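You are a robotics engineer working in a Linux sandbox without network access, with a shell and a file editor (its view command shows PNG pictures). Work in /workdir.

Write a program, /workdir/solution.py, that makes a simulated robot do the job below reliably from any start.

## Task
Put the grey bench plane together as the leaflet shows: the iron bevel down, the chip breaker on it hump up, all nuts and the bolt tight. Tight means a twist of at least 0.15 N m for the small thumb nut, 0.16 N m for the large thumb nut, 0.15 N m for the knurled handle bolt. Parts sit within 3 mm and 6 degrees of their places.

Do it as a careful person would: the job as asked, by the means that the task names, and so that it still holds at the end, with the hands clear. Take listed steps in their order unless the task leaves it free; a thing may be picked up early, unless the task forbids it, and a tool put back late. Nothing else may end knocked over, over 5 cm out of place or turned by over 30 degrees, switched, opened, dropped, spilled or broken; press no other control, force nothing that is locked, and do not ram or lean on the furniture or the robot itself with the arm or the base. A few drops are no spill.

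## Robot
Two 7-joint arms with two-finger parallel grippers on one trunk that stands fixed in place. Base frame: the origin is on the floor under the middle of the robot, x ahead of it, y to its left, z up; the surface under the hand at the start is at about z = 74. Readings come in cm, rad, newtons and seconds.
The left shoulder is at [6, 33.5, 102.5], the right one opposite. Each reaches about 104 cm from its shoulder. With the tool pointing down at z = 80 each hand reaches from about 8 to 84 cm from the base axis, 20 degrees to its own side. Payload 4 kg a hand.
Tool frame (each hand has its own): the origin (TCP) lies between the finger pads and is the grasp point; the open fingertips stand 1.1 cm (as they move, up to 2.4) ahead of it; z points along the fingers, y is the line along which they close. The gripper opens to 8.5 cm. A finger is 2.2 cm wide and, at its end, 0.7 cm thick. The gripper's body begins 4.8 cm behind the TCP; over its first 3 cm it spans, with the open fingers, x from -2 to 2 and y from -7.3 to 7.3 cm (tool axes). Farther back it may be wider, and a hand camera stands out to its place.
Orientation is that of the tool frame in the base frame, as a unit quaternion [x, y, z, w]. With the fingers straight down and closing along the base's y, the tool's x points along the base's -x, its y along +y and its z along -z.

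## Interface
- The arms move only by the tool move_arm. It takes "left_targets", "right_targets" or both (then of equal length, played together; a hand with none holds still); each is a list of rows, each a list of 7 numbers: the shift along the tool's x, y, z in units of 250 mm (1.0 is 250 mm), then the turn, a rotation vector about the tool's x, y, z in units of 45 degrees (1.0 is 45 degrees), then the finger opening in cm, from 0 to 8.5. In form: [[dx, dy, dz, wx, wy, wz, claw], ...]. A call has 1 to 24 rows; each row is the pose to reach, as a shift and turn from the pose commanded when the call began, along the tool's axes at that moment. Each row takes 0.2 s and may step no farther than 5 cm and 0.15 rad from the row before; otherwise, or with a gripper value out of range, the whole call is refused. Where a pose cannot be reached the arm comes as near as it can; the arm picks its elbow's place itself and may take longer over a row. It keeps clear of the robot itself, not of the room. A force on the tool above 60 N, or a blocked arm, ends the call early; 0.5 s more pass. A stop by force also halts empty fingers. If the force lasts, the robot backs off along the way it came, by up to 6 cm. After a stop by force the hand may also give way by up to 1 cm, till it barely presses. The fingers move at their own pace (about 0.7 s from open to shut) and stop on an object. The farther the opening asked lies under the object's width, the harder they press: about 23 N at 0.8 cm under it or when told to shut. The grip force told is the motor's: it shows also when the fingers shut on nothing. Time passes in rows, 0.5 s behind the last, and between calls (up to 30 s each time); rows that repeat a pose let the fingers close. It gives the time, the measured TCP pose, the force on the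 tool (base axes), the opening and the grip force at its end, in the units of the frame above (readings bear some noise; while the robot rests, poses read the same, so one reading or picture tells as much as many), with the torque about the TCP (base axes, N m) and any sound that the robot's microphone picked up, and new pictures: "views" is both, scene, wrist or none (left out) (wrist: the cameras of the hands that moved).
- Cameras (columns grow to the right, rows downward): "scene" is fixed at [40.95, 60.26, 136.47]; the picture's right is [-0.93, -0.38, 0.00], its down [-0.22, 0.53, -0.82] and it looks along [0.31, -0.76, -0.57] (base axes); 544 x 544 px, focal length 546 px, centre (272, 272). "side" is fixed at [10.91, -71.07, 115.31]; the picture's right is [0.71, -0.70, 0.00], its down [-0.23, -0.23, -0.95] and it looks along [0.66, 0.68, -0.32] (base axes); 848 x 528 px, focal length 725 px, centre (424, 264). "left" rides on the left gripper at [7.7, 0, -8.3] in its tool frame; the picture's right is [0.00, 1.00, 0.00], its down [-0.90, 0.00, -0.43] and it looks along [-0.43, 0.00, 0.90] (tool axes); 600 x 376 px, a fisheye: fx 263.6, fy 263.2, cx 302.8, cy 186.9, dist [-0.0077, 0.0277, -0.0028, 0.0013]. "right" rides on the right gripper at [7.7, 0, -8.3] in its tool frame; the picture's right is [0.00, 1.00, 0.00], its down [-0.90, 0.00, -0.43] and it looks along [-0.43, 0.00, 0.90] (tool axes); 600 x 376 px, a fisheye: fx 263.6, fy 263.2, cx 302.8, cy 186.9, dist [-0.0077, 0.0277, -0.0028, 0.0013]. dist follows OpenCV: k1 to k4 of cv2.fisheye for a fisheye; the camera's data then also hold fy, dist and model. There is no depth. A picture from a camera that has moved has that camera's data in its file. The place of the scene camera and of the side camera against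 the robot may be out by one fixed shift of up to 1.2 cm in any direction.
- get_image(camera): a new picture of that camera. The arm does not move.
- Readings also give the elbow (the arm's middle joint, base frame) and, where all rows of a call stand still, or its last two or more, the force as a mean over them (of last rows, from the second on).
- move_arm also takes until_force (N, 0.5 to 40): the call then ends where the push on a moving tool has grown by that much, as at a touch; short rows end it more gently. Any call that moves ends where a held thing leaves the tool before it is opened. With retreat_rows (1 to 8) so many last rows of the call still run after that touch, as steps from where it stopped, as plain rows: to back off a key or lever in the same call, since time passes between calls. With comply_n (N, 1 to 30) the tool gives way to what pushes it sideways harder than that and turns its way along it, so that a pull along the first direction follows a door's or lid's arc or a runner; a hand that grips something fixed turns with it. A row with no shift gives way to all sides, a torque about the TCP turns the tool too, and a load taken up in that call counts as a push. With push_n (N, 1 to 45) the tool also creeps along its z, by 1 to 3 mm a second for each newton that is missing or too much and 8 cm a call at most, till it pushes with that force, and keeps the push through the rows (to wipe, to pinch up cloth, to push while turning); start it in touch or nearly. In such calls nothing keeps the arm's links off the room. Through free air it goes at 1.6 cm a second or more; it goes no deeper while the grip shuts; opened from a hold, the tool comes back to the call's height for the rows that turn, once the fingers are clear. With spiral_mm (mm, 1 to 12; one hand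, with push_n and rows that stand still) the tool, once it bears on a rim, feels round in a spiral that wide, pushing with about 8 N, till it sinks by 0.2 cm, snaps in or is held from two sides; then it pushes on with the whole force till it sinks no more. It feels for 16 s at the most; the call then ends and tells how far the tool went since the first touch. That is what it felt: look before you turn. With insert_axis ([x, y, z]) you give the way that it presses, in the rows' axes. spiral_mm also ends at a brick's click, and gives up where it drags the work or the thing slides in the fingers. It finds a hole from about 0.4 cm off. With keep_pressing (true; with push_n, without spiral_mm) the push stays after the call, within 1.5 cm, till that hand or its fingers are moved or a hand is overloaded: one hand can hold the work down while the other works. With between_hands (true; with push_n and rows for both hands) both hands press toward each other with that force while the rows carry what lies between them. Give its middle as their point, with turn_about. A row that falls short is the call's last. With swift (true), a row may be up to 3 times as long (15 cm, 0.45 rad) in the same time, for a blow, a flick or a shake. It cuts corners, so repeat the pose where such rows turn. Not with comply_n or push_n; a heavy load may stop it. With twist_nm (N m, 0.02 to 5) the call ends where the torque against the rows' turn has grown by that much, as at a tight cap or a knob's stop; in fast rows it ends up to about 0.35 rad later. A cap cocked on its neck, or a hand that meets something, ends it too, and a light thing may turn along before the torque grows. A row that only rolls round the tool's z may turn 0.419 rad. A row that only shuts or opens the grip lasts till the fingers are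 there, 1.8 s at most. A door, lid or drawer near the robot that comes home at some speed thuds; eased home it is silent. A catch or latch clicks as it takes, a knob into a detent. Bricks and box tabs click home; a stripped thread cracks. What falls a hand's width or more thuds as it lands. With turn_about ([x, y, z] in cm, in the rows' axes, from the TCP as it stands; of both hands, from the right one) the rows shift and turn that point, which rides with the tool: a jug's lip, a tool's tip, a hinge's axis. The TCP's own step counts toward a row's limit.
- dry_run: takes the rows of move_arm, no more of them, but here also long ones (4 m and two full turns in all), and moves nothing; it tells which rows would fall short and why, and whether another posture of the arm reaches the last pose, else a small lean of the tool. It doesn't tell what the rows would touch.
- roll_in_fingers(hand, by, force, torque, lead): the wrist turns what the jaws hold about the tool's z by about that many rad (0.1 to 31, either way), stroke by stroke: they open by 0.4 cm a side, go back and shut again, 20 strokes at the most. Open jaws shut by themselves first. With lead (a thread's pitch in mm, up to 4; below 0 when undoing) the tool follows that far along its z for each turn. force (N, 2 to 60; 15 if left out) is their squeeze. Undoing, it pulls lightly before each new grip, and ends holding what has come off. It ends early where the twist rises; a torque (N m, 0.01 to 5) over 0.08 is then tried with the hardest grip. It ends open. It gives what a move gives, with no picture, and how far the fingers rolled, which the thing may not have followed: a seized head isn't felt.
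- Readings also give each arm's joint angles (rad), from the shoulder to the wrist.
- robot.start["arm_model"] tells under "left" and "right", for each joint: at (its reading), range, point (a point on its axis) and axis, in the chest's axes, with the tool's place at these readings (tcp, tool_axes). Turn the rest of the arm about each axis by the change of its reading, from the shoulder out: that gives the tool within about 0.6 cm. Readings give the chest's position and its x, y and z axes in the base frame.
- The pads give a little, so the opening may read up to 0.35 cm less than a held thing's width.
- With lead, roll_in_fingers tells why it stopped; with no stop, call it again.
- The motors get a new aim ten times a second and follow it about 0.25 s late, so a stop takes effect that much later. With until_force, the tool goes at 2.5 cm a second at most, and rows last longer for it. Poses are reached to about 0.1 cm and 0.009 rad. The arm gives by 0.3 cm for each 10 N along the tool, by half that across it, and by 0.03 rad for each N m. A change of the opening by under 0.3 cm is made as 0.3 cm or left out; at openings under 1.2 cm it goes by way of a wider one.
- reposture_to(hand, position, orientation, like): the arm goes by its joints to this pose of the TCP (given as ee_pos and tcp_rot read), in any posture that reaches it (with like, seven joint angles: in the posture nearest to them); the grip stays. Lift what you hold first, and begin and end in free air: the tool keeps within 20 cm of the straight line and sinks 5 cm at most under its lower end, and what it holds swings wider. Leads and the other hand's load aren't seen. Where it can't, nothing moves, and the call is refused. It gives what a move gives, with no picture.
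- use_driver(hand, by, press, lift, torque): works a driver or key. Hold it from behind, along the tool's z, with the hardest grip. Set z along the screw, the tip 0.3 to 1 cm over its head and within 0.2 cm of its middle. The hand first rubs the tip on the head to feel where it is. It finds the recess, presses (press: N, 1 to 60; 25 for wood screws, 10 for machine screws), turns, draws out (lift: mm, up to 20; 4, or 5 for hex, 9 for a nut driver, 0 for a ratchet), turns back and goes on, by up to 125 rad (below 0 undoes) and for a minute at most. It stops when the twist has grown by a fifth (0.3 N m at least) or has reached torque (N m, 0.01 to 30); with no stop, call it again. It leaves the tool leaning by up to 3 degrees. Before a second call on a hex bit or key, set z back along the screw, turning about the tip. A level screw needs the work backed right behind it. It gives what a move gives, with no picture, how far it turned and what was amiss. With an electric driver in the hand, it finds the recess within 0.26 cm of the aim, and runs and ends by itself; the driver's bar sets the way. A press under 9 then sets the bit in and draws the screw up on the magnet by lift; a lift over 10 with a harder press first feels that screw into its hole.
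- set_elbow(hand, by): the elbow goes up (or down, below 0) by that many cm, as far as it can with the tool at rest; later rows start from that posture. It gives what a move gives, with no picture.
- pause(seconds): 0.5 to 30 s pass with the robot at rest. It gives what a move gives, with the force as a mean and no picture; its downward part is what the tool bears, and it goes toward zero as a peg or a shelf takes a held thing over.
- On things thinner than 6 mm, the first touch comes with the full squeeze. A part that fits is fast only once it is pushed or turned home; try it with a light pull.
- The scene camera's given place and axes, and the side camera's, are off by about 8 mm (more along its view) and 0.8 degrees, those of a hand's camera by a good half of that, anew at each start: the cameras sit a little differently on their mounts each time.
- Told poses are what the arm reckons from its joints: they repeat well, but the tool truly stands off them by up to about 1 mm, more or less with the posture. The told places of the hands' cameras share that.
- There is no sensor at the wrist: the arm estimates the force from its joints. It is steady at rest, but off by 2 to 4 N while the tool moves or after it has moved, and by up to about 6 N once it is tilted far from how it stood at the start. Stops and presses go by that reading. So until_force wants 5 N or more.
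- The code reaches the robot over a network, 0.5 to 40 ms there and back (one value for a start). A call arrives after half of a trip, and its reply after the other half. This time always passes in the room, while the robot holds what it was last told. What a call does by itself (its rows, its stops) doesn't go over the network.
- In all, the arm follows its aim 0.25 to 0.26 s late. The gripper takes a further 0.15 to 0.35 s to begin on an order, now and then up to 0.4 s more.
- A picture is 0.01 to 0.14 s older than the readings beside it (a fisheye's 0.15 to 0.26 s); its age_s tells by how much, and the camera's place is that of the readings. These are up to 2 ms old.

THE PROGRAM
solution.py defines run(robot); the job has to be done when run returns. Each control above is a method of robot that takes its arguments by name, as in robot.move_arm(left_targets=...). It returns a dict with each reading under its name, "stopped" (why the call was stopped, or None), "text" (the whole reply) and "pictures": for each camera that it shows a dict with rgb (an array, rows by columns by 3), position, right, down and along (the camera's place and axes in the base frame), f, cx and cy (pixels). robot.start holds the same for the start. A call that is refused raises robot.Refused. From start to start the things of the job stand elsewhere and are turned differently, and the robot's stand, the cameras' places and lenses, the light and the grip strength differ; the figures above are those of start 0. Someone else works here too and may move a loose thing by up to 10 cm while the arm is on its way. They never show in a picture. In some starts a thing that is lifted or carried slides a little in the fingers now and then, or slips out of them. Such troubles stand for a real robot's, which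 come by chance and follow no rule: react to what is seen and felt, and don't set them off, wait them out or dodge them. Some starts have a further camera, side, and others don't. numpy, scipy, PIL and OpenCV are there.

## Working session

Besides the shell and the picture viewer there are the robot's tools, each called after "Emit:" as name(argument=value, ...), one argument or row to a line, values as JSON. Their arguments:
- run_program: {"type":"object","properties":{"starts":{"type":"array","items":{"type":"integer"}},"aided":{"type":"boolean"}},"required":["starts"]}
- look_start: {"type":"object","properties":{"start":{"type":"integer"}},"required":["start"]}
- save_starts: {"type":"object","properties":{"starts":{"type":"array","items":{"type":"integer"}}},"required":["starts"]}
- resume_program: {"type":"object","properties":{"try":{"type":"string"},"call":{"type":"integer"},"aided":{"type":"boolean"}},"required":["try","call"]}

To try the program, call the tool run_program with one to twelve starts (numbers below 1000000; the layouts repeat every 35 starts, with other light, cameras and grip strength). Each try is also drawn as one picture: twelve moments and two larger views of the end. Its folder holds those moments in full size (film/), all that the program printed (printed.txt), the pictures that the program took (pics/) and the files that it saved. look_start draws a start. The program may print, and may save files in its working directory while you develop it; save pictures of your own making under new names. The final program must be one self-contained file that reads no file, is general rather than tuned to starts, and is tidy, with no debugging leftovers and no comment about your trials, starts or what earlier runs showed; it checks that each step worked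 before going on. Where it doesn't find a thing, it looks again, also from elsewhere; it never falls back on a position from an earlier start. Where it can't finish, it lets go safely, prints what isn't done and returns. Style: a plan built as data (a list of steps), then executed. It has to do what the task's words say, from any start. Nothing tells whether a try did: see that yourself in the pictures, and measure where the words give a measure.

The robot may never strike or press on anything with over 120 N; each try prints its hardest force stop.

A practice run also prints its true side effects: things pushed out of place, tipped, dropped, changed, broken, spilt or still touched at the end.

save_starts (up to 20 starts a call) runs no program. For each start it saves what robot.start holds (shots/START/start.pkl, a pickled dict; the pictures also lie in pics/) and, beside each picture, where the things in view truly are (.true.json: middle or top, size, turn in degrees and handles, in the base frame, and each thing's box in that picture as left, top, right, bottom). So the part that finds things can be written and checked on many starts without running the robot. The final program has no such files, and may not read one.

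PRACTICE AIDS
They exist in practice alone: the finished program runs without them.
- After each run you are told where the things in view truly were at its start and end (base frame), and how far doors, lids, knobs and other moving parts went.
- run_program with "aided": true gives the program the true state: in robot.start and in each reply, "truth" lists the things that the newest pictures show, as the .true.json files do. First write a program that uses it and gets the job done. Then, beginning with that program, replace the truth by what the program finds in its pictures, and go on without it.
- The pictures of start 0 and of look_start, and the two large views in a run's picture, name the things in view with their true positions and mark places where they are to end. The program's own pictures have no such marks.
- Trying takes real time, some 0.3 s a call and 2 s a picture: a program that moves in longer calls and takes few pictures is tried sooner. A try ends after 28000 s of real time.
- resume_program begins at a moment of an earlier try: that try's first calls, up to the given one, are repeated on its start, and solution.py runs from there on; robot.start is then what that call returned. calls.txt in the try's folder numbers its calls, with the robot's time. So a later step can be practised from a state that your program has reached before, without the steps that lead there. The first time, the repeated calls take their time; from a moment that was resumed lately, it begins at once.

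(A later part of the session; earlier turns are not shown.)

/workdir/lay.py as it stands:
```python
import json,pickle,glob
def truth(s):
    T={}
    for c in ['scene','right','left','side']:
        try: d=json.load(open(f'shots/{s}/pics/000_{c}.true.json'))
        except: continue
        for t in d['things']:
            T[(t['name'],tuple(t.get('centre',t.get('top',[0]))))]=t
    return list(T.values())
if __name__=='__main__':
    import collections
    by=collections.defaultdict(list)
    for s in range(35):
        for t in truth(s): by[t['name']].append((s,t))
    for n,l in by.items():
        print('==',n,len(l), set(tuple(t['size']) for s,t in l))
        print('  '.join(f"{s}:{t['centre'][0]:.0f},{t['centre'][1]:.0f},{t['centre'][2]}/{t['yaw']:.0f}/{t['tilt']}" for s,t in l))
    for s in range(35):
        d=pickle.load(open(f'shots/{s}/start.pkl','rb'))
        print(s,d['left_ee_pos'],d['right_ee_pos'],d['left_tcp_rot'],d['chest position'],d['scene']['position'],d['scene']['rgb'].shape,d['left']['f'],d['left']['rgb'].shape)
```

```bash
cd /workdir && cat src/h_job.py src/z_dev.py
```

```text
# ---------------------------------------------------------------- assembly

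@dataclass
class Seat:
    """Where a part belongs on its base."""

    kind: Kind
    base: str
    place: np.ndarray
    entry: float  # how far above its place it first meets its stud, pins or hole
    thread: float = 0.0  # how far above its place its thread takes

    @property
    def on_body(self):
        return SEATS[self.base].place @ self.place if self.base in SEATS else self.place


SEATS = {
    "frog": Seat(FROG, "body", shift(3.6, 0, SOLE), 4.1),
    "frog nut": Seat(SMALL_NUT, "body", shift(3.6, 0, 1.22), 0.88, 0.76),
    "handle": Seat(HANDLE, "body", shift(10.6, 0, SOLE), 0.9),
    "bolt": Seat(BOLT, "handle", shift(z=-0.4), 11.78, 0.45),
    "iron": Seat(IRON, "frog", BED, 2.15),
    "breaker": Seat(BREAKER, "frog", BED @ shift(z=0.26), 1.89),
    "cap": Seat(CAP, "frog", BED @ shift(z=0.44), 1.71),
    "large nut": Seat(LARGE_NUT, "frog", BED @ shift(z=1.28), 0.87, 0.75),
    "ring": Seat(RING, "body", shift(-12.21, 0, SOLE), 6.72),
    "knob": Seat(KNOB, "body", shift(-12.21, 0, 1.3), 5.92),
    "knob nut": Seat(SMALL_NUT, "body", shift(-12.21, 0, 6.5), 0.72, 0.7),
}


class Assembler(Handler):
    """Puts the plane together."""

    LEAD = 0.125  # cm that a thread advances in a turn
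    FRICTION = 0.55  # force at which the pads slip, over their squeeze
    CREEP = 0.0013  # N m of twist that a thread gains in a second under slipping pads
    FIRST_TURN = 0.7
    NUDGES = [(0, 0), (0.15, 0), (-0.15, 0), (0, 0.15), (0, -0.15), (0.3, 0), (-0.3, 0)]

    def __init__(self, robot):
        super().__init__(robot, {"body": BODY, **{name: seat.kind for name, seat in SEATS.items()}})

    def pose_of(self, seat):
        return self.parts[seat.base].pose @ seat.place

    def prospects(self, pose):
        """How well the arms could bring the parts to their seats with the body at a pose."""
        fixtures, best = cKDTree(self.fixtures), []
        for name, seat in SEATS.items():
            part, detour = self.parts[name], 0.2 if seat.kind.perch else 0.7
            start, end = (self.merits(part, at, True, fixtures)
                          for at in (part.pose, pose @ seat.on_body))
            best.append(max(end[hold] * (1 if start[hold] else detour) for hold in end))
        print("   prospects", dev_pose(pose), np.round(best, 2))  # DEV
        return 0.7 * min(best) + 0.3 * np.mean(best)

    def arrange(self):
        """Move the body if the arms could not work well on it where it stands."""
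        body = self.body
        if body.lost:
            self.search(body)
        present = 0 if body.carrier or body.pose[2, 2] < 0.999 else self.prospects(body.pose)
        if present > 0.45:
            return
        self.make_room(body, body.pose)
        start = self.first_holds(body)

        def merit(place):
            end = self.merits(body, place, fitting=True)
            return ramp(max(start[hold] * end[hold] for hold in start), 0, 0.1) * self.prospects(place)

        places = list(self.free_places(body, BODY.rests[0], range(-120, -59, 10)))
        merits = list(map(merit, places))
        if max(merits, default=0) > present + 0.1:
            place = places[np.argmax(merits)]
            self.put_down(self.fetch(body, place), place)

    def clear_site(self):
        """Set aside the parts that the plane would keep the hands from once it has grown."""
        plane = self.body.points
        for name, seat in SEATS.items():
            part = self.parts[name]
            if not (part.lost or part.carrier or seat.kind.perch):
                now, later = (max(self.merits(part, part.pose, obstacles=cKDTree(points)).values())
                              for points in (self.obstacles(part), np.r_[self.fixtures, plane]))
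                if later < min(0.5 * now, 0.3):
                    with contextlib.suppress(Trouble):
                        self.set_aside(part)
            plane = np.r_[plane, apply(self.body.pose @ seat.on_body, seat.kind.skin)]

    def locate_plane(self, views, seat):
        """Fit the plane to close views of a seat."""
        body, base, known = self.body, self.parts[seat.base], self.known()
        marks = [part for part in known
                 if body in part.lineage() and (part is base or part.shape in (BODY, FROG))]
        flat = shift(*body.pose[:2, 3], BENCH) @ turn(Z * np.arctan2(*body.pose[1::-1, 0]))
        freedom = {body: (shift(*self.pose_of(seat)[:3, 3]), NUDGED)}
        if base is not body and not any(part.carrier is base for part in known):
            freedom[base] = base.pose, PINNED
        for base.place, body.place, reaches in [(base.place, flat, FINE), (base.place, flat, COARSE)]:
            fit(views, marks, freedom, reaches, known)
            dev_check("plane " + (dev_pose(base.place) if len(freedom) > 1 else ""), body, edge_support(views, body, known), views, marks)  # DEV
            if edge_support(views, body, known) > 0.5:
                return
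        body.pose, body.lost = flat, True
        raise Trouble("the plane is not where it was")

    def align(self, arm, seat):
        """Bring the load just over its seat, by eye."""
        part = arm.load
        twin = inverse(self.pose_of(seat)) @ self.best_twin(arm, arm.grasp, part, self.pose_of(seat))
        above = shift(z=seat.entry + 0.7) @ turn(Z * bool(seat.thread) * self.FIRST_TURN / 2) @ twin

        def hover():
            return self.pose_of(seat) @ above @ inverse(part.place)

        near, far = sorted((hover() @ shift(0, aside, -1.5) for aside in (6.5, -6.5)),
                           key=lambda pose: norm((pose - arm.pose)[:3, 3]))
        if not arm.is_at(near, 15, np.pi):
            self.hover_at(arm, about(near[:3, 3], swing(self.pose_of(seat)[:3, 2], Z)) @ near)
        views = [self.look_from(arm, near), self.look_from(arm, far)]
        if self.locate_load(views[-1]) < 0.3:
            self.set_aside(part)
            part.lost = True
            raise Trouble("it does not sit right in the fingers")
        self.locate_plane(views, seat)
        self.travel(arm, hover() @ shift(z=-1.5))
        for _ in range(3):
            arm.settle(hover())
            views.append(arm.look())
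            self.locate_load(views[-1])
            self.locate_plane(views, seat)
            dev_say(arm, "hover " + dev_pose(inverse(self.pose_of(seat) @ above) @ part.pose))  # DEV
            if arm.is_at(hover(), 0.2, 0.03):
                break
        arm.settle(hover())

    def way_left(self, part, seat):
        """How far a part has yet to go down to its place or to the mouth of its thread."""
        return apply(inverse(self.pose_of(seat)), part.middle)[2] - seat.kind.middle[2] - seat.thread

    def feed(self, arm, seat):
        """Move the load down its seat's axis until it bears; return how far it went."""
        axis, way = self.pose_of(seat)[:3, 2], self.way_left(arm.load, seat)
        ahead = (arm.pose - arm.aim)[:3, 3] @ axis
        arm.slide((ahead - way - 0.3) * axis, np.clip(way / 20, 0.15, 0.4), until_force=6)
        dev_say(arm, f"lower {self.way_left(arm.load, seat):.2f} " + dev_pose(inverse(self.pose_of(seat)) @ arm.load.pose))  # DEV
        return way - self.way_left(arm.load, seat)

    def lower(self, arm, seat):
        """Feed the load down to its place or its thread, feeling round for the way if it sticks."""
        axis, spirals = self.pose_of(seat)[:3, 2], [3, 5]
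        slack = 0.3 + (0.2 * seat.thread or 0.7 * arm.grasp.overhang)
        for _ in range(12):
            stuck = self.feed(arm, seat) < 0.15
            if self.way_left(arm.load, seat) < slack:
                return
            if stuck and not spirals:
                break
            if stuck:
                arm.follow([arm.aim], push_n=8, spiral_mm=spirals.pop(0),
                           insert_axis=(-axis @ arm.aim[:3, :3]).tolist())
                dev_say(arm, f"SPIRAL " + dev_pose(inverse(self.pose_of(seat)) @ arm.load.pose))  # DEV
                arm.aim = arm.pose
        raise Trouble("it does not go down on its seat")

    def catch_thread(self, arm, seat):
        """Turn the load on the mouth of its thread until a pull no longer lifts it."""
        axis, landed = self.pose_of(seat)[:3, 2], arm.pose
        for nudge in [None, *self.NUDGES]:
            if nudge:
                arm.slide(0.4 * axis, 0.1, until_force=8)
                arm.settle(shift(*0.6 * axis) @ landed @ shift(*nudge))
                self.feed(arm, seat)
            arm.line(shift(*-0.15 * axis) @ arm.pose, touching=True)
            arm.follow([about(arm.load.middle, -axis * angle) @ arm.aim
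                        for angle in np.linspace(0, self.FIRST_TURN, 7)[1:]], touching=True)
            pressed = arm.pose
            arm.slide(0.42 * axis, touching=True)
            dev_say(arm, f"catch {nudge} rise {(arm.pose - pressed)[:3, 3] @ axis:.2f} " + dev_pose(inverse(self.pose_of(seat)) @ arm.load.pose))  # DEV
            if (arm.pose - pressed)[:3, 3] @ axis < 0.12:
                arm.slide(-0.27 * axis, touching=True)
                return
        raise Trouble("the thread does not take")

    def insert(self, arm, seat):
        """Leave the load on its seat, or lift it off again if it does not go on."""
        part = arm.load
        try:
            self.lower(arm, seat)
            if seat.thread:
                self.catch_thread(arm, seat)
            arm.let_go(self.parts[seat.base])
        except Trouble:
            way = seat.entry + 2 - self.way_left(part, seat)
            arm.slide(way * self.pose_of(seat)[:3, 2], 0.5, until_force=15)
            if arm.load:
                raise

    def inspect(self, arm, name):
        """Look whether a part is on its seat, and return its height above its place."""
        part, seat = self.parts[name], SEATS[name]
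        part.ride_on(self.parts[seat.base])
        part.lost, views, vantage = False, [], arm.aim
        for aside in (0, 6, -6):
            views.append(self.look_from(arm, vantage @ shift(0, aside, -abs(aside) / 2)))
            self.locate_plane(views, seat)
            pose = self.pose_of(seat)
            trials = [(pose @ shift(z=z), pose, SEATED, FINE) for z in sorted({0, seat.thread})]
            support = best_fit(views, part, trials, self.known())
            error = inverse(pose) @ part.pose
            dev_check("inspect " + dev_pose(error), part, support, views)  # DEV
            if (support > 0.4 and norm(error[:2, 3]) < 0.3 and error[2, 3] < seat.thread + 0.45
                    and norm(rotvec_of(error)) < 6 * DEG):
                part.place = seat.place @ shift(*error[:2, 3], error[2, 3] * bool(seat.thread))
                return error[2, 3]
        part.pose, part.lost = pose, True
        part.ride_on(None)
        raise Trouble("it is not on its seat")

    def put_on(self, name):
        part, seat = self.parts[name], SEATS[name]
        if self.body.lost:
            self.search(self.body)
        if self.body in part.lineage():
            self.inspect(self.stand_over(name)[0], name)
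            return
        arm = self.fetch(part, self.pose_of(seat))
        self.align(arm, seat)
        self.insert(arm, seat)
        self.inspect(arm, name)

    def stand_over(self, name):
        """Bring a hand over a seated part; return its arm and the part's twin that it suits."""
        part, pose = self.parts[name], self.pose_of(SEATS[name])
        grasp = part.shape.grasps[0]
        arm = max(self.arms, key=lambda arm: self.best_hold(arm, grasp, part, pose)[0]
                  / (30 + norm((arm.pose - pose)[:3, 3])))
        twin = self.best_twin(arm, grasp, part, pose)
        arm.claw = grasp.width + 0.9
        self.travel(arm, twin @ grasp.tool @ self.STANDOFF)
        return arm, inverse(pose) @ twin

    def free_roll(self, arm, part, tool):
        """How far the open hand can roll back and forth round a part."""
        points = self.obstacles(part)
        points = points[apply(inverse(tool), points)[:, 2] < fingertip(arm.gap) + 0.1]

        def free(angle):
            rolled = tool @ turn(Z * angle)
            return arm.ease(rolled) > 0 and clearance(rolled, arm.gap, points) > 0.2

        return [[0, *itertools.takewhile(free, way * np.arange(0.05, 1.16, 0.05))][-1]
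                for way in (-1, 1)]

    def wind(self, arm, width, arc, turns):
        """Run a part down its thread by quick strokes with a light squeeze."""
        steps = max(1, round(arc / 0.41))
        angles = np.r_[0.02, np.linspace(0.04, min(arc, 0.04 + 0.41 * steps), steps + 1)]
        stroke = [arm.aim @ turn(Z * angle) for angle in (*-angles, *angles - angles[-1])]
        claws = [width + 0.7] * len(angles) + [width - 0.55] * len(angles)
        count = int(2 * np.pi * turns / (angles[-1] - 0.04)) + 1
        arm.follow(stroke * count, claws * count, touching=True)
        dev_say(arm, f"wound {turns:.1f} turns in {count}")  # DEV

    def wrench(self, arm, width, arc, twist):
        """Turn slowly with slipping pads until a twist has built up; False if nothing resists."""
        arm.grip(0)
        claw, slipping = 0, self.FRICTION * arm.squeeze * width / 200
        if slipping > 2 * twist:
            claw, slipping = width - 0.55, 0.55 * slipping
        seconds = np.clip((1.3 * twist - slipping) / self.CREEP, 15, 100)
        stroke = [arm.aim @ turn(Z * angle) for angle in np.linspace(-min(arc, 0.36), 0, 24)]
        felt = []
        arm.grip(width + 0.7)
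        while 5 * len(felt) < seconds:
            arm.follow(stroke[:1], touching=True)
            arm.grip(claw)
            arm.follow(stroke, touching=True)
            loaded = arm.torque
            arm.grip(width + 0.7)
            felt.append((arm.torque - loaded) @ arm.aim[:3, 2])
            if len(felt) > 1 and max(felt[-2:]) < 0.45 * slipping:
                dev_say(arm, f"wrench FREE {np.round(felt, 2)} of {slipping:.3f}")  # DEV
                return False
        dev_say(arm, f"wrench {np.round(felt, 2)} of {slipping:.3f}")  # DEV
        return True

    def tighten(self, name, twist):
        part, seat = self.parts[name], SEATS[name]
        if part.lost or self.body.lost or self.body not in part.lineage():
            self.put_on(name)
        arm, twin = self.stand_over(name)
        height, grasp = self.inspect(arm, name), seat.kind.grasps[0]
        tool = self.pose_of(seat) @ twin @ grasp.tool @ shift(z=-grasp.overhang)
        back, forth = self.free_roll(arm, part, tool)
        print(f"   roll {back:.2f} {forth:.2f} height {height:.2f}")  # DEV
        if forth - back < 0.2:
            raise Trouble("there is no room to turn it")
        self.reach_in(arm, tool)
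        for turns in (min(height + 0.25, seat.thread) / self.LEAD + 0.5, 1, 2, 3):
            arm.settle(tool @ turn(Z * forth))
            self.wind(arm, grasp.width, forth - back, turns)
            tight = self.wrench(arm, grasp.width, forth - back, twist)
            if tight:
                break
        arm.line(tool)
        arm.line(tool @ self.STANDOFF, 2.0)
        height = self.inspect(arm, name)
        if not tight:
            part.pose = part.pose @ twin
            self.grab(arm, part, grasp)
            self.insert(arm, seat)
            raise Trouble("it was not on its thread")
        if height > 0.3:
            raise Trouble("it is not all the way down")

    def withdraw(self):
        """Put down whatever a hand still holds, and take both hands clear."""
        for arm in self.arms:
            if arm.load:
                self.set_aside(arm.load)
        for arm in self.arms:
            self.park(arm)


# -------------------------------------------------------------------- plan

@dataclass
class Step:
    title: str
    action: object
    arguments: tuple = ()


PLAN = [
    Step("look over the bench", Assembler.survey),
    Step("stand the body within reach", Assembler.arrange),
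    Step("clear the bench round the body", Assembler.clear_site),
    Step("seat the frog", Assembler.put_on, ("frog",)),
    Step("start a small thumb nut on the frog's stud", Assembler.put_on, ("frog nut",)),
    Step("tighten the frog's nut", Assembler.tighten, ("frog nut", 0.15)),
    Step("set the handle on its pins", Assembler.put_on, ("handle",)),
    Step("start the bolt through the handle", Assembler.put_on, ("bolt",)),
    Step("tighten the handle bolt", Assembler.tighten, ("bolt", 0.15)),
    Step("lay the iron on the frog, bevel down", Assembler.put_on, ("iron",)),
    Step("lay the chip breaker on the iron, hump up", Assembler.put_on, ("breaker",)),
    Step("lay the lever cap on the chip breaker", Assembler.put_on, ("cap",)),
    Step("start the large thumb nut", Assembler.put_on, ("large nut",)),
    Step("tighten the large thumb nut", Assembler.tighten, ("large nut", 0.16)),
    Step("put the ring on the front stud", Assembler.put_on, ("ring",)),
    Step("put the knob on the ring", Assembler.put_on, ("knob",)),
    Step("start a small thumb nut on the knob's stud", Assembler.put_on, ("knob nut",)),
    Step("tighten the knob's nut", Assembler.tighten, ("knob nut", 0.15)),
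]
WITHDRAW = Step("take the hands clear", Assembler.withdraw)
ATTEMPTS = 6


def carry_out(step, assembler):
    """Try a step until its checks pass; False if they never do."""
    for _ in range(ATTEMPTS):
        try:
            dev_step(step, assembler)  # DEV
            step.action(assembler, *step.arguments)
            return True
        except Exception as trouble:
            isinstance(trouble, Trouble) or traceback.print_exc(file=sys.stdout)  # DEV
            print(f"Trying to {step.title}: {trouble}.")
    return False


def run(robot):
    assembler = Assembler(robot)
    left = list(PLAN)
    dev_restore(assembler, left)  # DEV
    while left and carry_out(left[0], assembler):
        left.pop(0)
    if not carry_out(WITHDRAW, assembler):
        left.append(WITHDRAW)
    for step in left:
        print(f"Not done: {step.title}.")
    if not left:
        print("The plane is together.")
import pickle, time, sys, zlib, faulthandler, traceback
np.set_printoptions(suppress=True, linewidth=200, precision=3)
DEVN = [0]; DEVT = dict(time=0, truth={}, calls=0); BLOB = None; DEV_PICS = True
def dev_save(arm, picture):
    DEVN[0] += 1
    pickle.dump((picture, {k: v for k, v in arm.reply.items() if k not in ('pictures', 'text')}, arm.hand, arm.mount.pose, dev_state(DEVT['job'], False) if 'job' in DEVT else None, DEVT.get('now')), open(f'v{DEVN[0]:03d}.pkl', 'wb'))
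def dev_say(arm, tag):
    r = arm.reply; t = [l[:110] for l in r['text'].split('\n') if not l.startswith(('left', 'right', 'chest', 'time'))]
    print(f"   {r['time_s']:.0f}s", tag, 'F', arm.force, 'gap', arm.gap, arm.squeeze, *t)
def dev_pose(T):
    return '[' + ' '.join(f'{v:.2f}' for v in T[:3, 3]) + '|' + ' '.join(f'{v:.1f}' for v in rotvec_of(T) / DEG) + ']'
def dev_watchdog(seconds): faulthandler.dump_traceback_later(seconds, exit=True, file=open('watchdog.txt', 'w'))
def dev_drift(arm):
    d = arm.joints - arm.posture(arm.pose)
    if abs(d).max() > 0.9: print('   drift', arm.hand, d, arm.joints)
DEV_NAMES = {'body': 'body', 'frog': 'frog', 'handle': 'plane handle', 'iron': 'iron', 'breaker': 'blued', 'cap': 'lever cap', 'ring': 'ring', 'knob': 'plane knob', 'bolt': 'bolt', 'large nut': 'large', 'frog nut': 'small', 'knob nut': 'small'}
def dev_check(tag, part, support, views, marks=None):
    job = DEVT['job']; name = next((n for n, p in job.parts.items() if p is part), '?'); extra = ''
    ts = [t for t in DEVT.get('now') or [] if DEV_NAMES.get(name, '#') in t['name']]
    if ts:
        mid = apply(part.pose, (-4.6, 0, 1.2)) if part.shape is FROG else part.middle
        t = min(ts, key=lambda t: norm(mid - t['centre'])); extra = f"err {np.round(mid - t['centre'], 2)} tilt {t['tilt']} yaw {t['yaw']}"
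    print(f"   {DEVT['time']:.0f}s v{DEVN[0]} {name} {tag} s={support:.2f}", dev_pose(part.pose) if tag.startswith(('locate', 'plane')) else '', extra)
    if not DEV_PICS: return
    v = views[-1]; k = 2
    im = cv2.resize((255 * (v.lens['rgb'][..., ::-1] / 255) ** .7).astype(np.uint8), None, fx=k, fy=k, interpolation=cv2.INTER_CUBIC)
    for o in outlines([v], list({part, *(marks or []), *([v.arm.load] if v.arm.load else [])}), job.known()):
        m, t, _ = o.match(1.5)
        for q, mm, tt in zip(o.view.project(apply(o.part.pose, o.points)), m, t):
            cv2.circle(im, tuple(np.rint((q + .5) * k - .5).astype(int)), 1, (0, 255, 0) if tt > .3 and abs(mm) < 1.2 else (0, 0, 255), -1)
    cv2.imwrite(f'o{DEVN[0]:03d}.jpg', im)
def dev_state(job, full=True):
    names = {id(p): n for n, p in job.parts.items()}; names.update({id(a): a.hand for a in job.arms})
    return dict(arms=[(a.mount.pose, a.mount.wood, a.claw, a.aim) for a in job.arms], parts={n: (p.place, names.get(id(p.carrier)), p.lost) for n, p in job.parts.items()},
                ground=full and (np.int16(np.rint(job.fixtures * 10)), np.int16(np.rint(job.taken * 10))))
def dev_load(job, state):
    for a, (m, w, c, aim) in zip(job.arms, state['arms']): a.mount.pose, a.mount.wood, a.claw, a.aim = m, w, c, aim
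    things = {**job.parts, **{a.hand: a for a in job.arms}, None: None}
    for n, (place, carrier, lost) in state['parts'].items(): p = job.parts[n]; p.place, p.carrier, p.lost = place, things[carrier], lost
    if state['ground']: job.fixtures, job.taken = (g / 10 for g in state['ground'])
def dev_step(step, job):
    i = PLAN.index(step) if step in PLAN else 99
    print(f"== {i} {step.title} t={DEVT['time']:.0f} call={DEVT['calls']} real={time.time() - DEVT['t0']:.0f}")
    if DEV_PICS: dev_watchdog(1200); pickle.dump((i, DEVT['calls'], dev_state(job)), open(f"s{DEVT['calls']:04d}.pkl", 'wb'))
    if time.time() - DEVT['t0'] > 3600: raise SystemExit('too long')
class DevRobot:
    def __init__(s, r): s.r, s.start, s.Refused = r, r.start, r.Refused
    def __getattr__(s, name):
        def call(**k):
            DEVT['calls'] += 1; reply = getattr(s.r, name)(**k); DEVT['time'] = reply.get('time_s', DEVT['time'])
            if name == 'get_image': DEVT['now'] = reply.get('truth')
            for l in reply['text'].split('\n'):
                if any(w in l for w in ('thud', 'crack', 'click', 'left the tool', 'sound')): print(f"   {DEVT['time']:.0f}s !!", l[:150])
            return reply
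        return call
def dev_restore(job, left):
    DEVT['job'] = job; DEVT['t0'] = time.time()
    if BLOB:
        i, DEVT['calls'], state = pickle.loads(zlib.decompress(BLOB)); dev_load(job, state); del left[:i]
run_plain = run
def run(robot):
    out = sys.stdout; sys.stdout = open('log.txt', 'w', 1)
    try: run_plain(DevRobot(robot))
    except BaseException: traceback.print_exc(file=sys.stdout); print("Trying CRASH", traceback.format_exc()[-300:].replace(chr(10), " "))
    finally:
        sys.stdout = out
        print(*[l for l in open('log.txt') if l.startswith(('Trying', 'Not done', 'The plane'))][:8], sep='')
```

```bash
cd /workdir && cat dev/drop.py dev/sub.py dev/rs.py dev/why.py; cat /tmp/x.py; ls; ls runs 2>/dev/null | tail -20; cat dev/lg.sh
```

```text
# ---- drop-test harness
DROP = dict(armed=None); RNG = np.random.default_rng(1)
_follow = Arm.follow
def follow(self, poses, claws=None, touching=False, **options):
    if DROP['armed'] is not None and self.load and not claws and not options and len(poses) > 7 and norm((poses[-1] - poses[0])[:2, 3]) > 8:
        k = int(2 + DROP['armed'] * (min(len(poses), 24) - 5)); DROP['armed'] = None
        poses = poses[:k + 3]; claws = [self.claw] * k + [min(8.5, self.gap + 1.5)] * (len(poses) - k)
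        print('   FORCED DROP at', dev_pose(poses[k + 1] @ self.load.place))
    return _follow(self, poses, claws, touching, **options)
Arm.follow = follow
def drop_test(job, name, state):
    part, seat = job.parts[name], SEATS[name]; goal = job.body.pose @ seat.on_body
    arm = job.fetch(part, goal)
    twin = job.best_twin(arm, arm.grasp, part, goal)
    if state['tilt'] and not state.get('done'):
        state['done'] = True
        spot = next(job.free_places(job.parts['knob'], KNOB.rests[0], [0]))
        tool = pointing_down(*spot[:2, 3], 0, 0) @ turn(Y * state['tilt'] * DEG)
        tool = shift(*(spot[:3, 3] - apply(tool @ part.place, part.shape.middle)) * (X + Y)) @ tool
        job.travel(arm, arm.raised(tool, job.headroom(arm)(shift(z=80) @ tool) - 2)); arm.grip(arm.gap + 2)
    if not state.get('done'): state['done'] = True; DROP['armed'] = state['at']
    job.look_from(arm, twin @ shift(z=seat.entry + 2) @ inverse(part.place) @ shift(0, 6.5, -1.5))
    DROP['armed'] = None
    job.locate_load(arm.look()); print('Trying RECOVERED', name, round(DEVT['time']))
    if name == 'bolt':
        job.travel(arm, shift(z=1.5) @ state['home'] @ inverse(part.place) if 0 else arm.aim)
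    else: job.set_aside(part)
def plate_test(job, name, variants):
    part, seat = job.parts[name], SEATS[name]; goal = job.body.pose @ seat.on_body
    if part.lost: job.search(part)
    if part.pose[2, 3] > 75:
        arm = job.fetch(part, goal); DROP['hold'] = arm, part.shape.grasps.index(arm.nominal)
        place = next(job.free_places(part, part.shape.rests[0], [-90]))
        job.put_down(arm, shift(z=0.65) @ place); part.pose = place
    arm, gi = DROP['hold']
    while variants:
        back, claw = variants.pop(0); print('   VARIANT', name, back, claw)
        grasp = grasps(5.1, 2.5 if name == 'iron' else 1.1, 0.0, fitting=1)[gi]
        arm.claw = 5.8
        views = [job.look_from(arm, part.pose @ grasp.tool @ shift(0, 6, -11))]; job.locate(views, part)
        job.travel(arm, part.pose @ grasp.tool @ job.STANDOFF); views.append(arm.look()); job.locate(views, part)
        place = part.pose; tool = place @ grasp.tool
        arm.settle(tool @ shift(z=-0.8)); arm.line(tool @ shift(z=0.6), 0.1, until_force=6)
        dev_say(arm, 'touch ' + dev_pose(inverse(tool) @ arm.pose) + f' tip {lowest(arm.pose, arm.gap):.2f}')
        arm.line(arm.aim @ shift(z=-back), touching=True); dev_say(arm, 'backed ' + dev_pose(inverse(tool) @ arm.pose))
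        arm.grip(claw); dev_say(arm, 'closed ' + dev_pose(inverse(tool) @ arm.pose) + f' tip {lowest(arm.pose, arm.gap):.2f}')
        part.ride_on(arm); arm.load, arm.grasp, arm.nominal = part, replace(grasp, tool=inverse(part.place)), grasp
        arm.slide(1.5 * Z, 0.5); job.locate_load(arm.look()); dev_say(arm, 'lifted')
        arm.slide(6 * Z, 2.0); top = arm.aim
        arm.line(top @ turn(Y * 45 * DEG * (1 - 2 * gi) * -1)); arm.line(top @ shift(0, 6, 0), 3.0); arm.line(top @ turn(Y * 45 * DEG * (1 - 2 * gi))); job.locate_load(arm.look()); arm.line(top)
        job.locate_load(arm.look()); dev_say(arm, 'HELD')
        job.put_down(arm, place)
def D(name, at=0.5, tilt=0): return Step('drop ' + name, drop_test, (name, dict(at=at, tilt=tilt)))
def choose(robot, plans):
    b = next(t for t in robot.start['truth'] if 'body' in t['name'])['centre']
    key = min(plans, key=lambda k: norm(np.subtract(k, b[:2]))); PLAN[2:] = plans[key]
_run = run
def run(robot): choose(robot, PLANS); _run(robot)
def rest_test(job, name, index, state):
    part, seat = job.parts[name], SEATS[name]; goal = job.body.pose @ seat.on_body
    if not state.get('done'):
        place = next(job.free_places(part, part.shape.rests[index], [state['yaw']]))
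        job.merits = lambda part, pose, fitting=False, obstacles=None: Planner.merits(job, part, pose, False, obstacles)
        try: arm = job.fetch(part, place)
        finally: del job.merits
        job.put_down(arm, place); state['done'] = True; print('   POSED', name, index)
    arm = job.fetch(part, goal); arm.slide(3 * Z); job.locate_load(arm.look()); print('Trying RECOVERED', name, round(DEVT['time']))
    job.set_aside(part)
def P(name, index, yaw=0): return Step(f'rest {name} {index}', rest_test, (name, index, dict(yaw=yaw)))
def beside_test(job, name, state):
    """Lay a part close beside the body, then fetch it again."""
    part, seat = job.parts[name], SEATS[name]; goal = job.body.pose @ seat.on_body
    if not state.get('done'):
        arm = job.fetch(part, goal); state['done'] = True
        place = job.body.pose @ state['place']
        twin = max(place @ np.array(part.shape.twins), key=lambda t: arm.ease(t @ inverse(part.place)))
        job.hover_at(arm, twin @ inverse(part.place)); arm.line(twin @ inverse(part.place), 0.5, until_force=6); arm.slide(0.5 * Z); arm.grip(arm.gap + 1.5)
    arm = job.fetch(part, goal); arm.slide(3 * Z); job.locate_load(arm.look()); print('Trying RECOVERED', name, round(DEVT['time']))
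    if state['aside']: job.set_aside(part)
def B(name, place, aside=True): return Step(f'beside {name}', beside_test, (name, dict(place=place, aside=aside)))
def arm_drop(job, at): DROP['armed'] = at
def A(at): return Step('arm drop', arm_drop, (at,))
def fool(job, name, motion): p = job.parts[name]; p.pose = shift(*motion[:2]) @ about(p.middle, Z * motion[2] * DEG) @ p.pose
def F(name, *motion): return Step('fool ' + name, fool, (name, motion))
def O(name): return Step('put on ' + name, Assembler.put_on, (name,))
def sub(p,a,b):
    p='/workdir/src/'+next(f for f in sorted(__import__('os').listdir('/workdir/src')) if f.startswith(p+'_')) if len(p)==1 else p
    s=open(p).read(); assert s.count(a)==1,(p,a,s.count(a)); open(p,'w').write(s.replace(a,b))
def between(p,a,b,new):
    p='/workdir/src/'+next(f for f in sorted(__import__('os').listdir('/workdir/src')) if f.startswith(p+'_')) if len(p)==1 else p
    s=open(p).read(); assert s.count(a)==1,(p,a,s.count(a)); i=s.index(a); j=s.index(b,i+1); open(p,'w').write(s[:i]+new+s[j:])
exec(open('/workdir/dev/off.py').read()); cv2.setNumThreads(1)
class R:
    start=pickle.load(open('/workdir/shots/5/start.pkl','rb'))
def restore(run,n):
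    p,r,h,m,st,tr=pickle.load(open(f'/workdir/runs/{run}/v{n:03d}.pkl','rb'))
    job=Assembler(R); DEVT['job']=job; DEVT['now']=tr; DEVN[0]=n; dev_load(job,st)
    for a in job.arms:
        a.note({**r,'text':''})
        for q in job.parts.values():
            if q.carrier is a: a.load=q; a.nominal=q.shape.grasps[0]; a.grasp=replace(a.nominal)
    arm=next(a for a in job.arms if a.hand==h)
    return job,arm,View(p,arm)
def views_of(run,ns):
    job,arm,v=restore(run,ns[0]); vs=[]
    for n in ns:
        p,r,h=pickle.load(open(f'/workdir/runs/{run}/v{n:03d}.pkl','rb'))[:3]; a=next(a for a in job.arms if a.hand==h); a.note({**r,'text':''}); vs.append(View(p,a))
    return job,vs
__name__='x'
exec(open('/workdir/dev/mock.py').read())
def why(job,arm,g,part,pose):
    tool=pose@g.tool; ob=job.obstacles_near(pose,part)
    return f"{arm.hand[0]} d{norm(arm.wrist(tool)):.0f} e{arm.ease(tool):.1f} {np.round(arm.posture(tool)[4:],1)} room {min(clearance(tool@shift(z=-b),g.opening,ob.data) for b in (0,2.5,5,10)):.1f} sight {ob.query(apply(tool,SIGHT_LINE))[0].min():.1f}"
def J(s):
    global S; S=s; m=Mock(S); job=Assembler(m); DEVT['job']=job; job.sweep=lambda:0; survey(job); return job
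PLANS = {(55.5, 11.9): [A(0.6), O('frog'), A(0.5), O('iron'), A(0.8), O('breaker'), A(0.9), O('cap'), A(0.9), O('large nut')],
         (51.5, 4.8): [F('frog', 6, 5, 0), O('frog'), F('body', -5, 6, 10), O('handle'), A(0.9), O('bolt'), F('knob', -7, 6, 0), O('ring'), A(0.9), O('knob')],
         (62.4, -5.4): [D('knob', tilt=50), D('frog nut'), D('frog nut', tilt=55), P('frog nut', 1)],
         (50.7, 17.4): [B('cap', shift(-3, 5.9, 0.3)), B('iron', shift(-2, 6.1, 0.7)), B('ring', shift(-4, -5.0, 0.2)), B('frog nut', shift(-4.5, -4.4, 0.2))]}
__pycache__
build.sh
dev
lay.py
mont.py
pics
runs
shots
show.py
solution.py
src
start0
025_start11
025_start13
025_start5
025_start7
026_start11
026_start13
026_start5
026_start7
027_start50
027_start53
027_start63
027_start69
028_start40
028_start42
028_start46
028_start48
029_start40
029_start42
029_start46
029_start48
#!/bin/bash
# lg.sh run from to [cut]: log of steps from..to, shortened
awk -v a=$2 -v b=$3 '/^== /{s=$2} s>=a&&s<=b' /workdir/runs/$1/log.txt | sed -E 's/stopped in row ([0-9]+) \([a-z ]*\): the force on the tool changed.*/STOP\1/; s/-0\.0\b/0/g; s/-?0\.00\b/0/g; s/\b0\./\./g; s/ +/ /g; s/\[ /[/g; s/ \]/]/g' | cut -c1-${4:-170}
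```

```bash
cd /workdir; cat dev/mock.py; cat dev/off.py
```

```text
# kinematic mock: checks the planning logic without vision or physics
exec(open('/workdir/dev/off.py').read()); cv2.setNumThreads(1)
import io,contextlib,os
DEV_PICS=False
NAMES={'large nut':'large','frog nut':'nut1','knob nut':'nut2'}
class Mock:
    class Refused(Exception): pass
    def __init__(s,S):
        s.start=pickle.load(open(f'/workdir/shots/{S%35}/start.pkl','rb')); s.t=0; s.job=None; s.worst=9; s.ease=1
        s.P={h:shift(*s.start[h+'_ee_pos'])@turn(Rotation.from_quat(s.start[h+'_tcp_rot']).as_rotvec()) for h in('left','right')}; s.claw=dict(left=8.5,right=8.5)
    def reply(s):
        r=dict(time_s=s.t,stopped=None,text='')
        for h,P in s.P.items():
            w=s.width.get(h,0) if hasattr(s,'width') else 0
            r.update({h+'_ee_pos':P[:3,3],h+'_tcp_rot':Rotation.from_matrix(P[:3,:3]).as_quat(),h+'_contact_force':np.zeros(3),h+'_ft_torque':-P[:3,2]*.3*(s.claw[h]<w),h+'_finger_gap':max(s.claw[h],w),h+'_finger_force':35*(s.claw[h]<w),h+'_joint angles':next(a for a in s.job.arms if a.hand==h).posture(P)})
        return r
    def move_arm(s,**k):
        h='left' if 'left_targets' in k else 'right'; P0=s.P[h]; arm=next(a for a in s.job.arms if a.hand==h)
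        for r in k[h+'_targets']:
            r=np.array(r); Q=rigid(P0@shift(*r[:3]*25)@turn(r[3:6]*45*DEG)); d=inverse(s.P[h])@Q; v=rotvec_of(d)
            if norm(d[:3,3])>5 or (norm(v)>.15 and (norm(v)>.419 or norm(v[:2])>1e-4 or norm(d[:3,3])>.01)) or not 0<=r[6]<=8.5: raise s.Refused(f'row {dev_pose(d)}')
            s.P[h]=Q; s.claw[h]=r[6]; s.t+=.2; s.ease=min(s.ease,arm.ease(Q))
        s.t+=.5; return s.reply()
    def pause(s,seconds): s.t+=seconds; return s.reply()
    def reposture_to(s,hand,position,orientation,like): s.P[hand]=shift(*position)@turn(Rotation.from_quat(orientation).as_rotvec()); return s.reply()
def box(lo,hi): return np.stack(np.meshgrid(*[np.arange(a,b+.01,.6) for a,b in zip(lo,hi)]),-1).reshape(-1,3)
def survey(job):
    for a in job.arms: a.reposture(a.home)
    job.sweep()
    T=from_truth(truth(S%35)); f=[x for x in glob.glob('/workdir/dev/det*.pkl') if int(x[16:-4])%35==S%35]
    for n,p in job.parts.items(): p.pose=T[NAMES.get(n,n)].pose; p.lost=False
    if f:
        P,ms,g=pickle.load(open(f[0],'rb')); job.fixtures,job.taken=g['points'],g['taken']
        for n in('handle','knob'):
            if n in P and P[n][2,2]<.9: job.parts[n].pose=P[n]
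    else:
        fx,fy=T['frog'].pose[:2,3]; fy+=4.6; cx=T['cap'].middle[0]; ix,iy=T['iron'].middle[:2]
        job.fixtures=np.r_[box((cx-6,iy-3.5,75.2),(ix+4,iy+3.5,75.2)),box((fx+7.5,fy-7,74.9),(fx+11.5,fy+9,74.9)),box((fx-3,fy-33,75.8),(fx+22,fy-21,75.8))]
        d=cKDTree(np.concatenate([p.points[:,:2] for p in job.parts.values()])).query(job.fixtures[:,:2])[0]; job.fixtures=job.fixtures[d>1.3]
        job.taken=np.r_[job.fixtures[:,:2],box((24,-60,0),(fx-6,54,0))[:,:2],box((24,iy+9,0),(100,60,0))[:,:2],box((fx+30,-10,0),(100,40,0))[:,:2]]
    job.fixtures=np.r_[job.fixtures,stand(job.parts['bolt'])[0].points]
    if SETUP: SETUP(job)
SETUP=None
PLAN[0].action=survey
def look(arm):
    arm.robot.t+=.5; arm.robot.pics=getattr(arm.robot,'pics',0)+1
    class V: pass
    v=V(); v.arm=arm; return v
Arm.look=look
Handler.locate=lambda s,v,p:None; Handler.locate_load=lambda s,v,carried=True:.8; Assembler.locate_plane=lambda s,v,seat:None
def best_fit(views,part,trials,others=()): part.pose=trials[0 if getattr(part,'wound',0) else -1][0]; return .8
_grab=Handler.grab
def grab(s,arm,part,grasp): arm.robot.width={**getattr(arm.robot,'width',{}),arm.hand:grasp.width}; _grab(s,arm,part,grasp)
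Handler.grab=grab
_free=Assembler.free_roll
def free_roll(s,arm,part,tool): part.wound=1; arm.robot.width[arm.hand]=part.shape.grasps[0].width; return _free(s,arm,part,tool)
Assembler.free_roll=free_roll
Assembler.catch_thread=lambda s,arm,seat:None
_init=Assembler.__init__
def init(s,robot): _init(s,robot); robot.job=s
Assembler.__init__=init
def mock(s,tag=''):
    global S; S=s; m=Mock(S); o=io.StringIO(); t0=time.time()
    with contextlib.redirect_stdout(o):
        try: run_plain(m)
        except Exception: traceback.print_exc(file=sys.stdout)
    L=o.getvalue().split('\n'); open(f'/tmp/mock{S}{tag}.txt','w').write(o.getvalue())
    import re
    routes=' '.join(re.sub(r'\s+route (.)\w+ g(\d+) ([\d.]+)\*([\d.]+).*?(False|True)?\)?$',lambda x:f"{x[1].upper()}{x[2]}:{float(x[3])*float(x[4]):.1f}"+('>' if x[0].endswith('False)') else '^' if x[0].endswith('True)') else ''),l) for l in L if l.startswith('   route'))
    print(S,tag,f'{time.time()-t0:.0f}s sim {m.t:.0f} pics {m.pics} ease {m.ease:.1f}',routes,'arcs',[round(float(l.split()[2])-float(l.split()[1]),1) for l in L if l.startswith('   roll')],*sorted({l for l in L if l.startswith(('Trying','Traceback'))}),flush=True)
if __name__=='__main__':
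    for s in map(int,sys.argv[1:]): mock(s)
# offline helpers
import glob,sys
sys.path.insert(0,'/workdir')
for f in sorted(glob.glob('/workdir/src/[a-z]_*.py')): exec(compile(open(f).read(),f,'exec'))
from lay import truth
def at(x,y,z,yaw): return shift(x,y,z)@turn(Z*yaw*DEG)
def from_truth(truth):
    P={}
    for t in truth:
        x,y,z=t['centre']; n=t['name']; w=t['yaw']; f=t['foot_top_z'][0]
        if 'body' in n: P['body']=Part(BODY,at(x,y,74,w))
        elif 'frog' in n: P['frog']=Part(FROG,at(x,y,z-1.2,w)@shift(4.6))
        elif 'plane handle' in n: P['handle']=Part(HANDLE,at(x,y,f,w)@shift(-.1))
        elif 'iron' in n: P['iron']=Part(IRON,at(x,y,f,w)@shift(-2.3))
        elif 'blued' in n: P['breaker']=Part(BREAKER,at(x,y,f,w)@shift(-.28))
        elif 'lever cap' in n: P['cap']=Part(CAP,at(x,y,f,w)@shift(-.2))
        elif 'ring' in n: P['ring']=Part(RING,at(x,y,f,0))
        elif 'plane knob' in n: P['knob']=Part(KNOB,at(x,y,f,0))
        elif 'bolt' in n: P['bolt']=Part(BOLT,at(x,y,f,0))
        elif 'large' in n: P['large']=Part(LARGE_NUT,at(x,y,f,0))
        elif 'small' in n: P['nut2' if 'nut1' in P else 'nut1']=Part(SMALL_NUT,at(x,y,f,0))
    return P
SH=dict(body=BODY,frog=FROG,handle=HANDLE,iron=IRON,breaker=BREAKER,cap=CAP,ring=RING,knob=KNOB,bolt=BOLT,large=LARGE_NUT,nut1=SMALL_NUT,nut2=SMALL_NUT)
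class FA:
    def __init__(s): s.mount=Mount(); s.load=None; s.first=True
def V(run,n,A,load=None):
    d=f'{run:03d}_*' if isinstance(run,int) else run
    p,r,h,m=pickle.load(open(glob.glob(f'/workdir/runs/{d}/v{n:03d}.pkl')[0],'rb'))[:4]
    if isinstance(A,dict): A=A[h]
    A.pose=shift(*r[h+'_ee_pos'])@turn(Rotation.from_quat(r[h+'_tcp_rot']).as_rotvec()); A.gap=r[h+'_finger_gap']; A.load=load; A.hand=h
    if A.first: A.mount.pose=m; A.first=False
    return View(p,A)
def survey_views(s):
    A=dict(left=FA(),right=FA()); vs=[V(f'017_start{s}',n,A) for n in (1,2,3,4,5,6,8,9,10,11,12,13)]
    for a in A.values(): a.mount.pose=np.eye(4)
    learn_wood(vs[:6]); learn_wood(vs[6:]); return A,vs
def ov(v,parts,others=(),k=3,pad=10):
    os_=outlines([v],parts,others)
    if not os_: return np.zeros((10,10,3),np.uint8)
    px=np.vstack([o.view.project(apply(o.part.pose,o.points)) for o in os_])
    lo=np.maximum(px.min(0)-pad,0).astype(int); hi=(px.max(0)+pad).astype(int)
    im=cv2.resize((255*(v.lens['rgb'][lo[1]:hi[1],lo[0]:hi[0],::-1]/255)**.7).astype(np.uint8),None,fx=k,fy=k,interpolation=cv2.INTER_CUBIC)
    for o in os_:
        m,t,_=o.match(1.5)
        for q,mm,tt in zip(o.view.project(apply(o.part.pose,o.points)),m,t): cv2.circle(im,tuple(np.rint((q-lo+.5)*k-.5).astype(int)),1,(0,255,0) if tt>.3 and abs(mm)<1.2 else (0,0,255),-1)
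    return im
def tile(ims,W=1650):
    rows=[[]]
    for im in ims:
        if rows[-1] and sum(i.shape[1] for i in rows[-1])+im.shape[1]>W: rows.append([])
        rows[-1].append(im)
    R=[np.hstack([np.pad(i,((0,max(j.shape[0] for j in r)-i.shape[0]),(0,0),(0,0))) for i in r]) for r in rows]
    w=max(r.shape[1] for r in R)
    cv2.imwrite('/tmp/a.png',np.vstack([np.pad(r,((0,0),(0,w-r.shape[1]),(0,0))) for r in R]))
```

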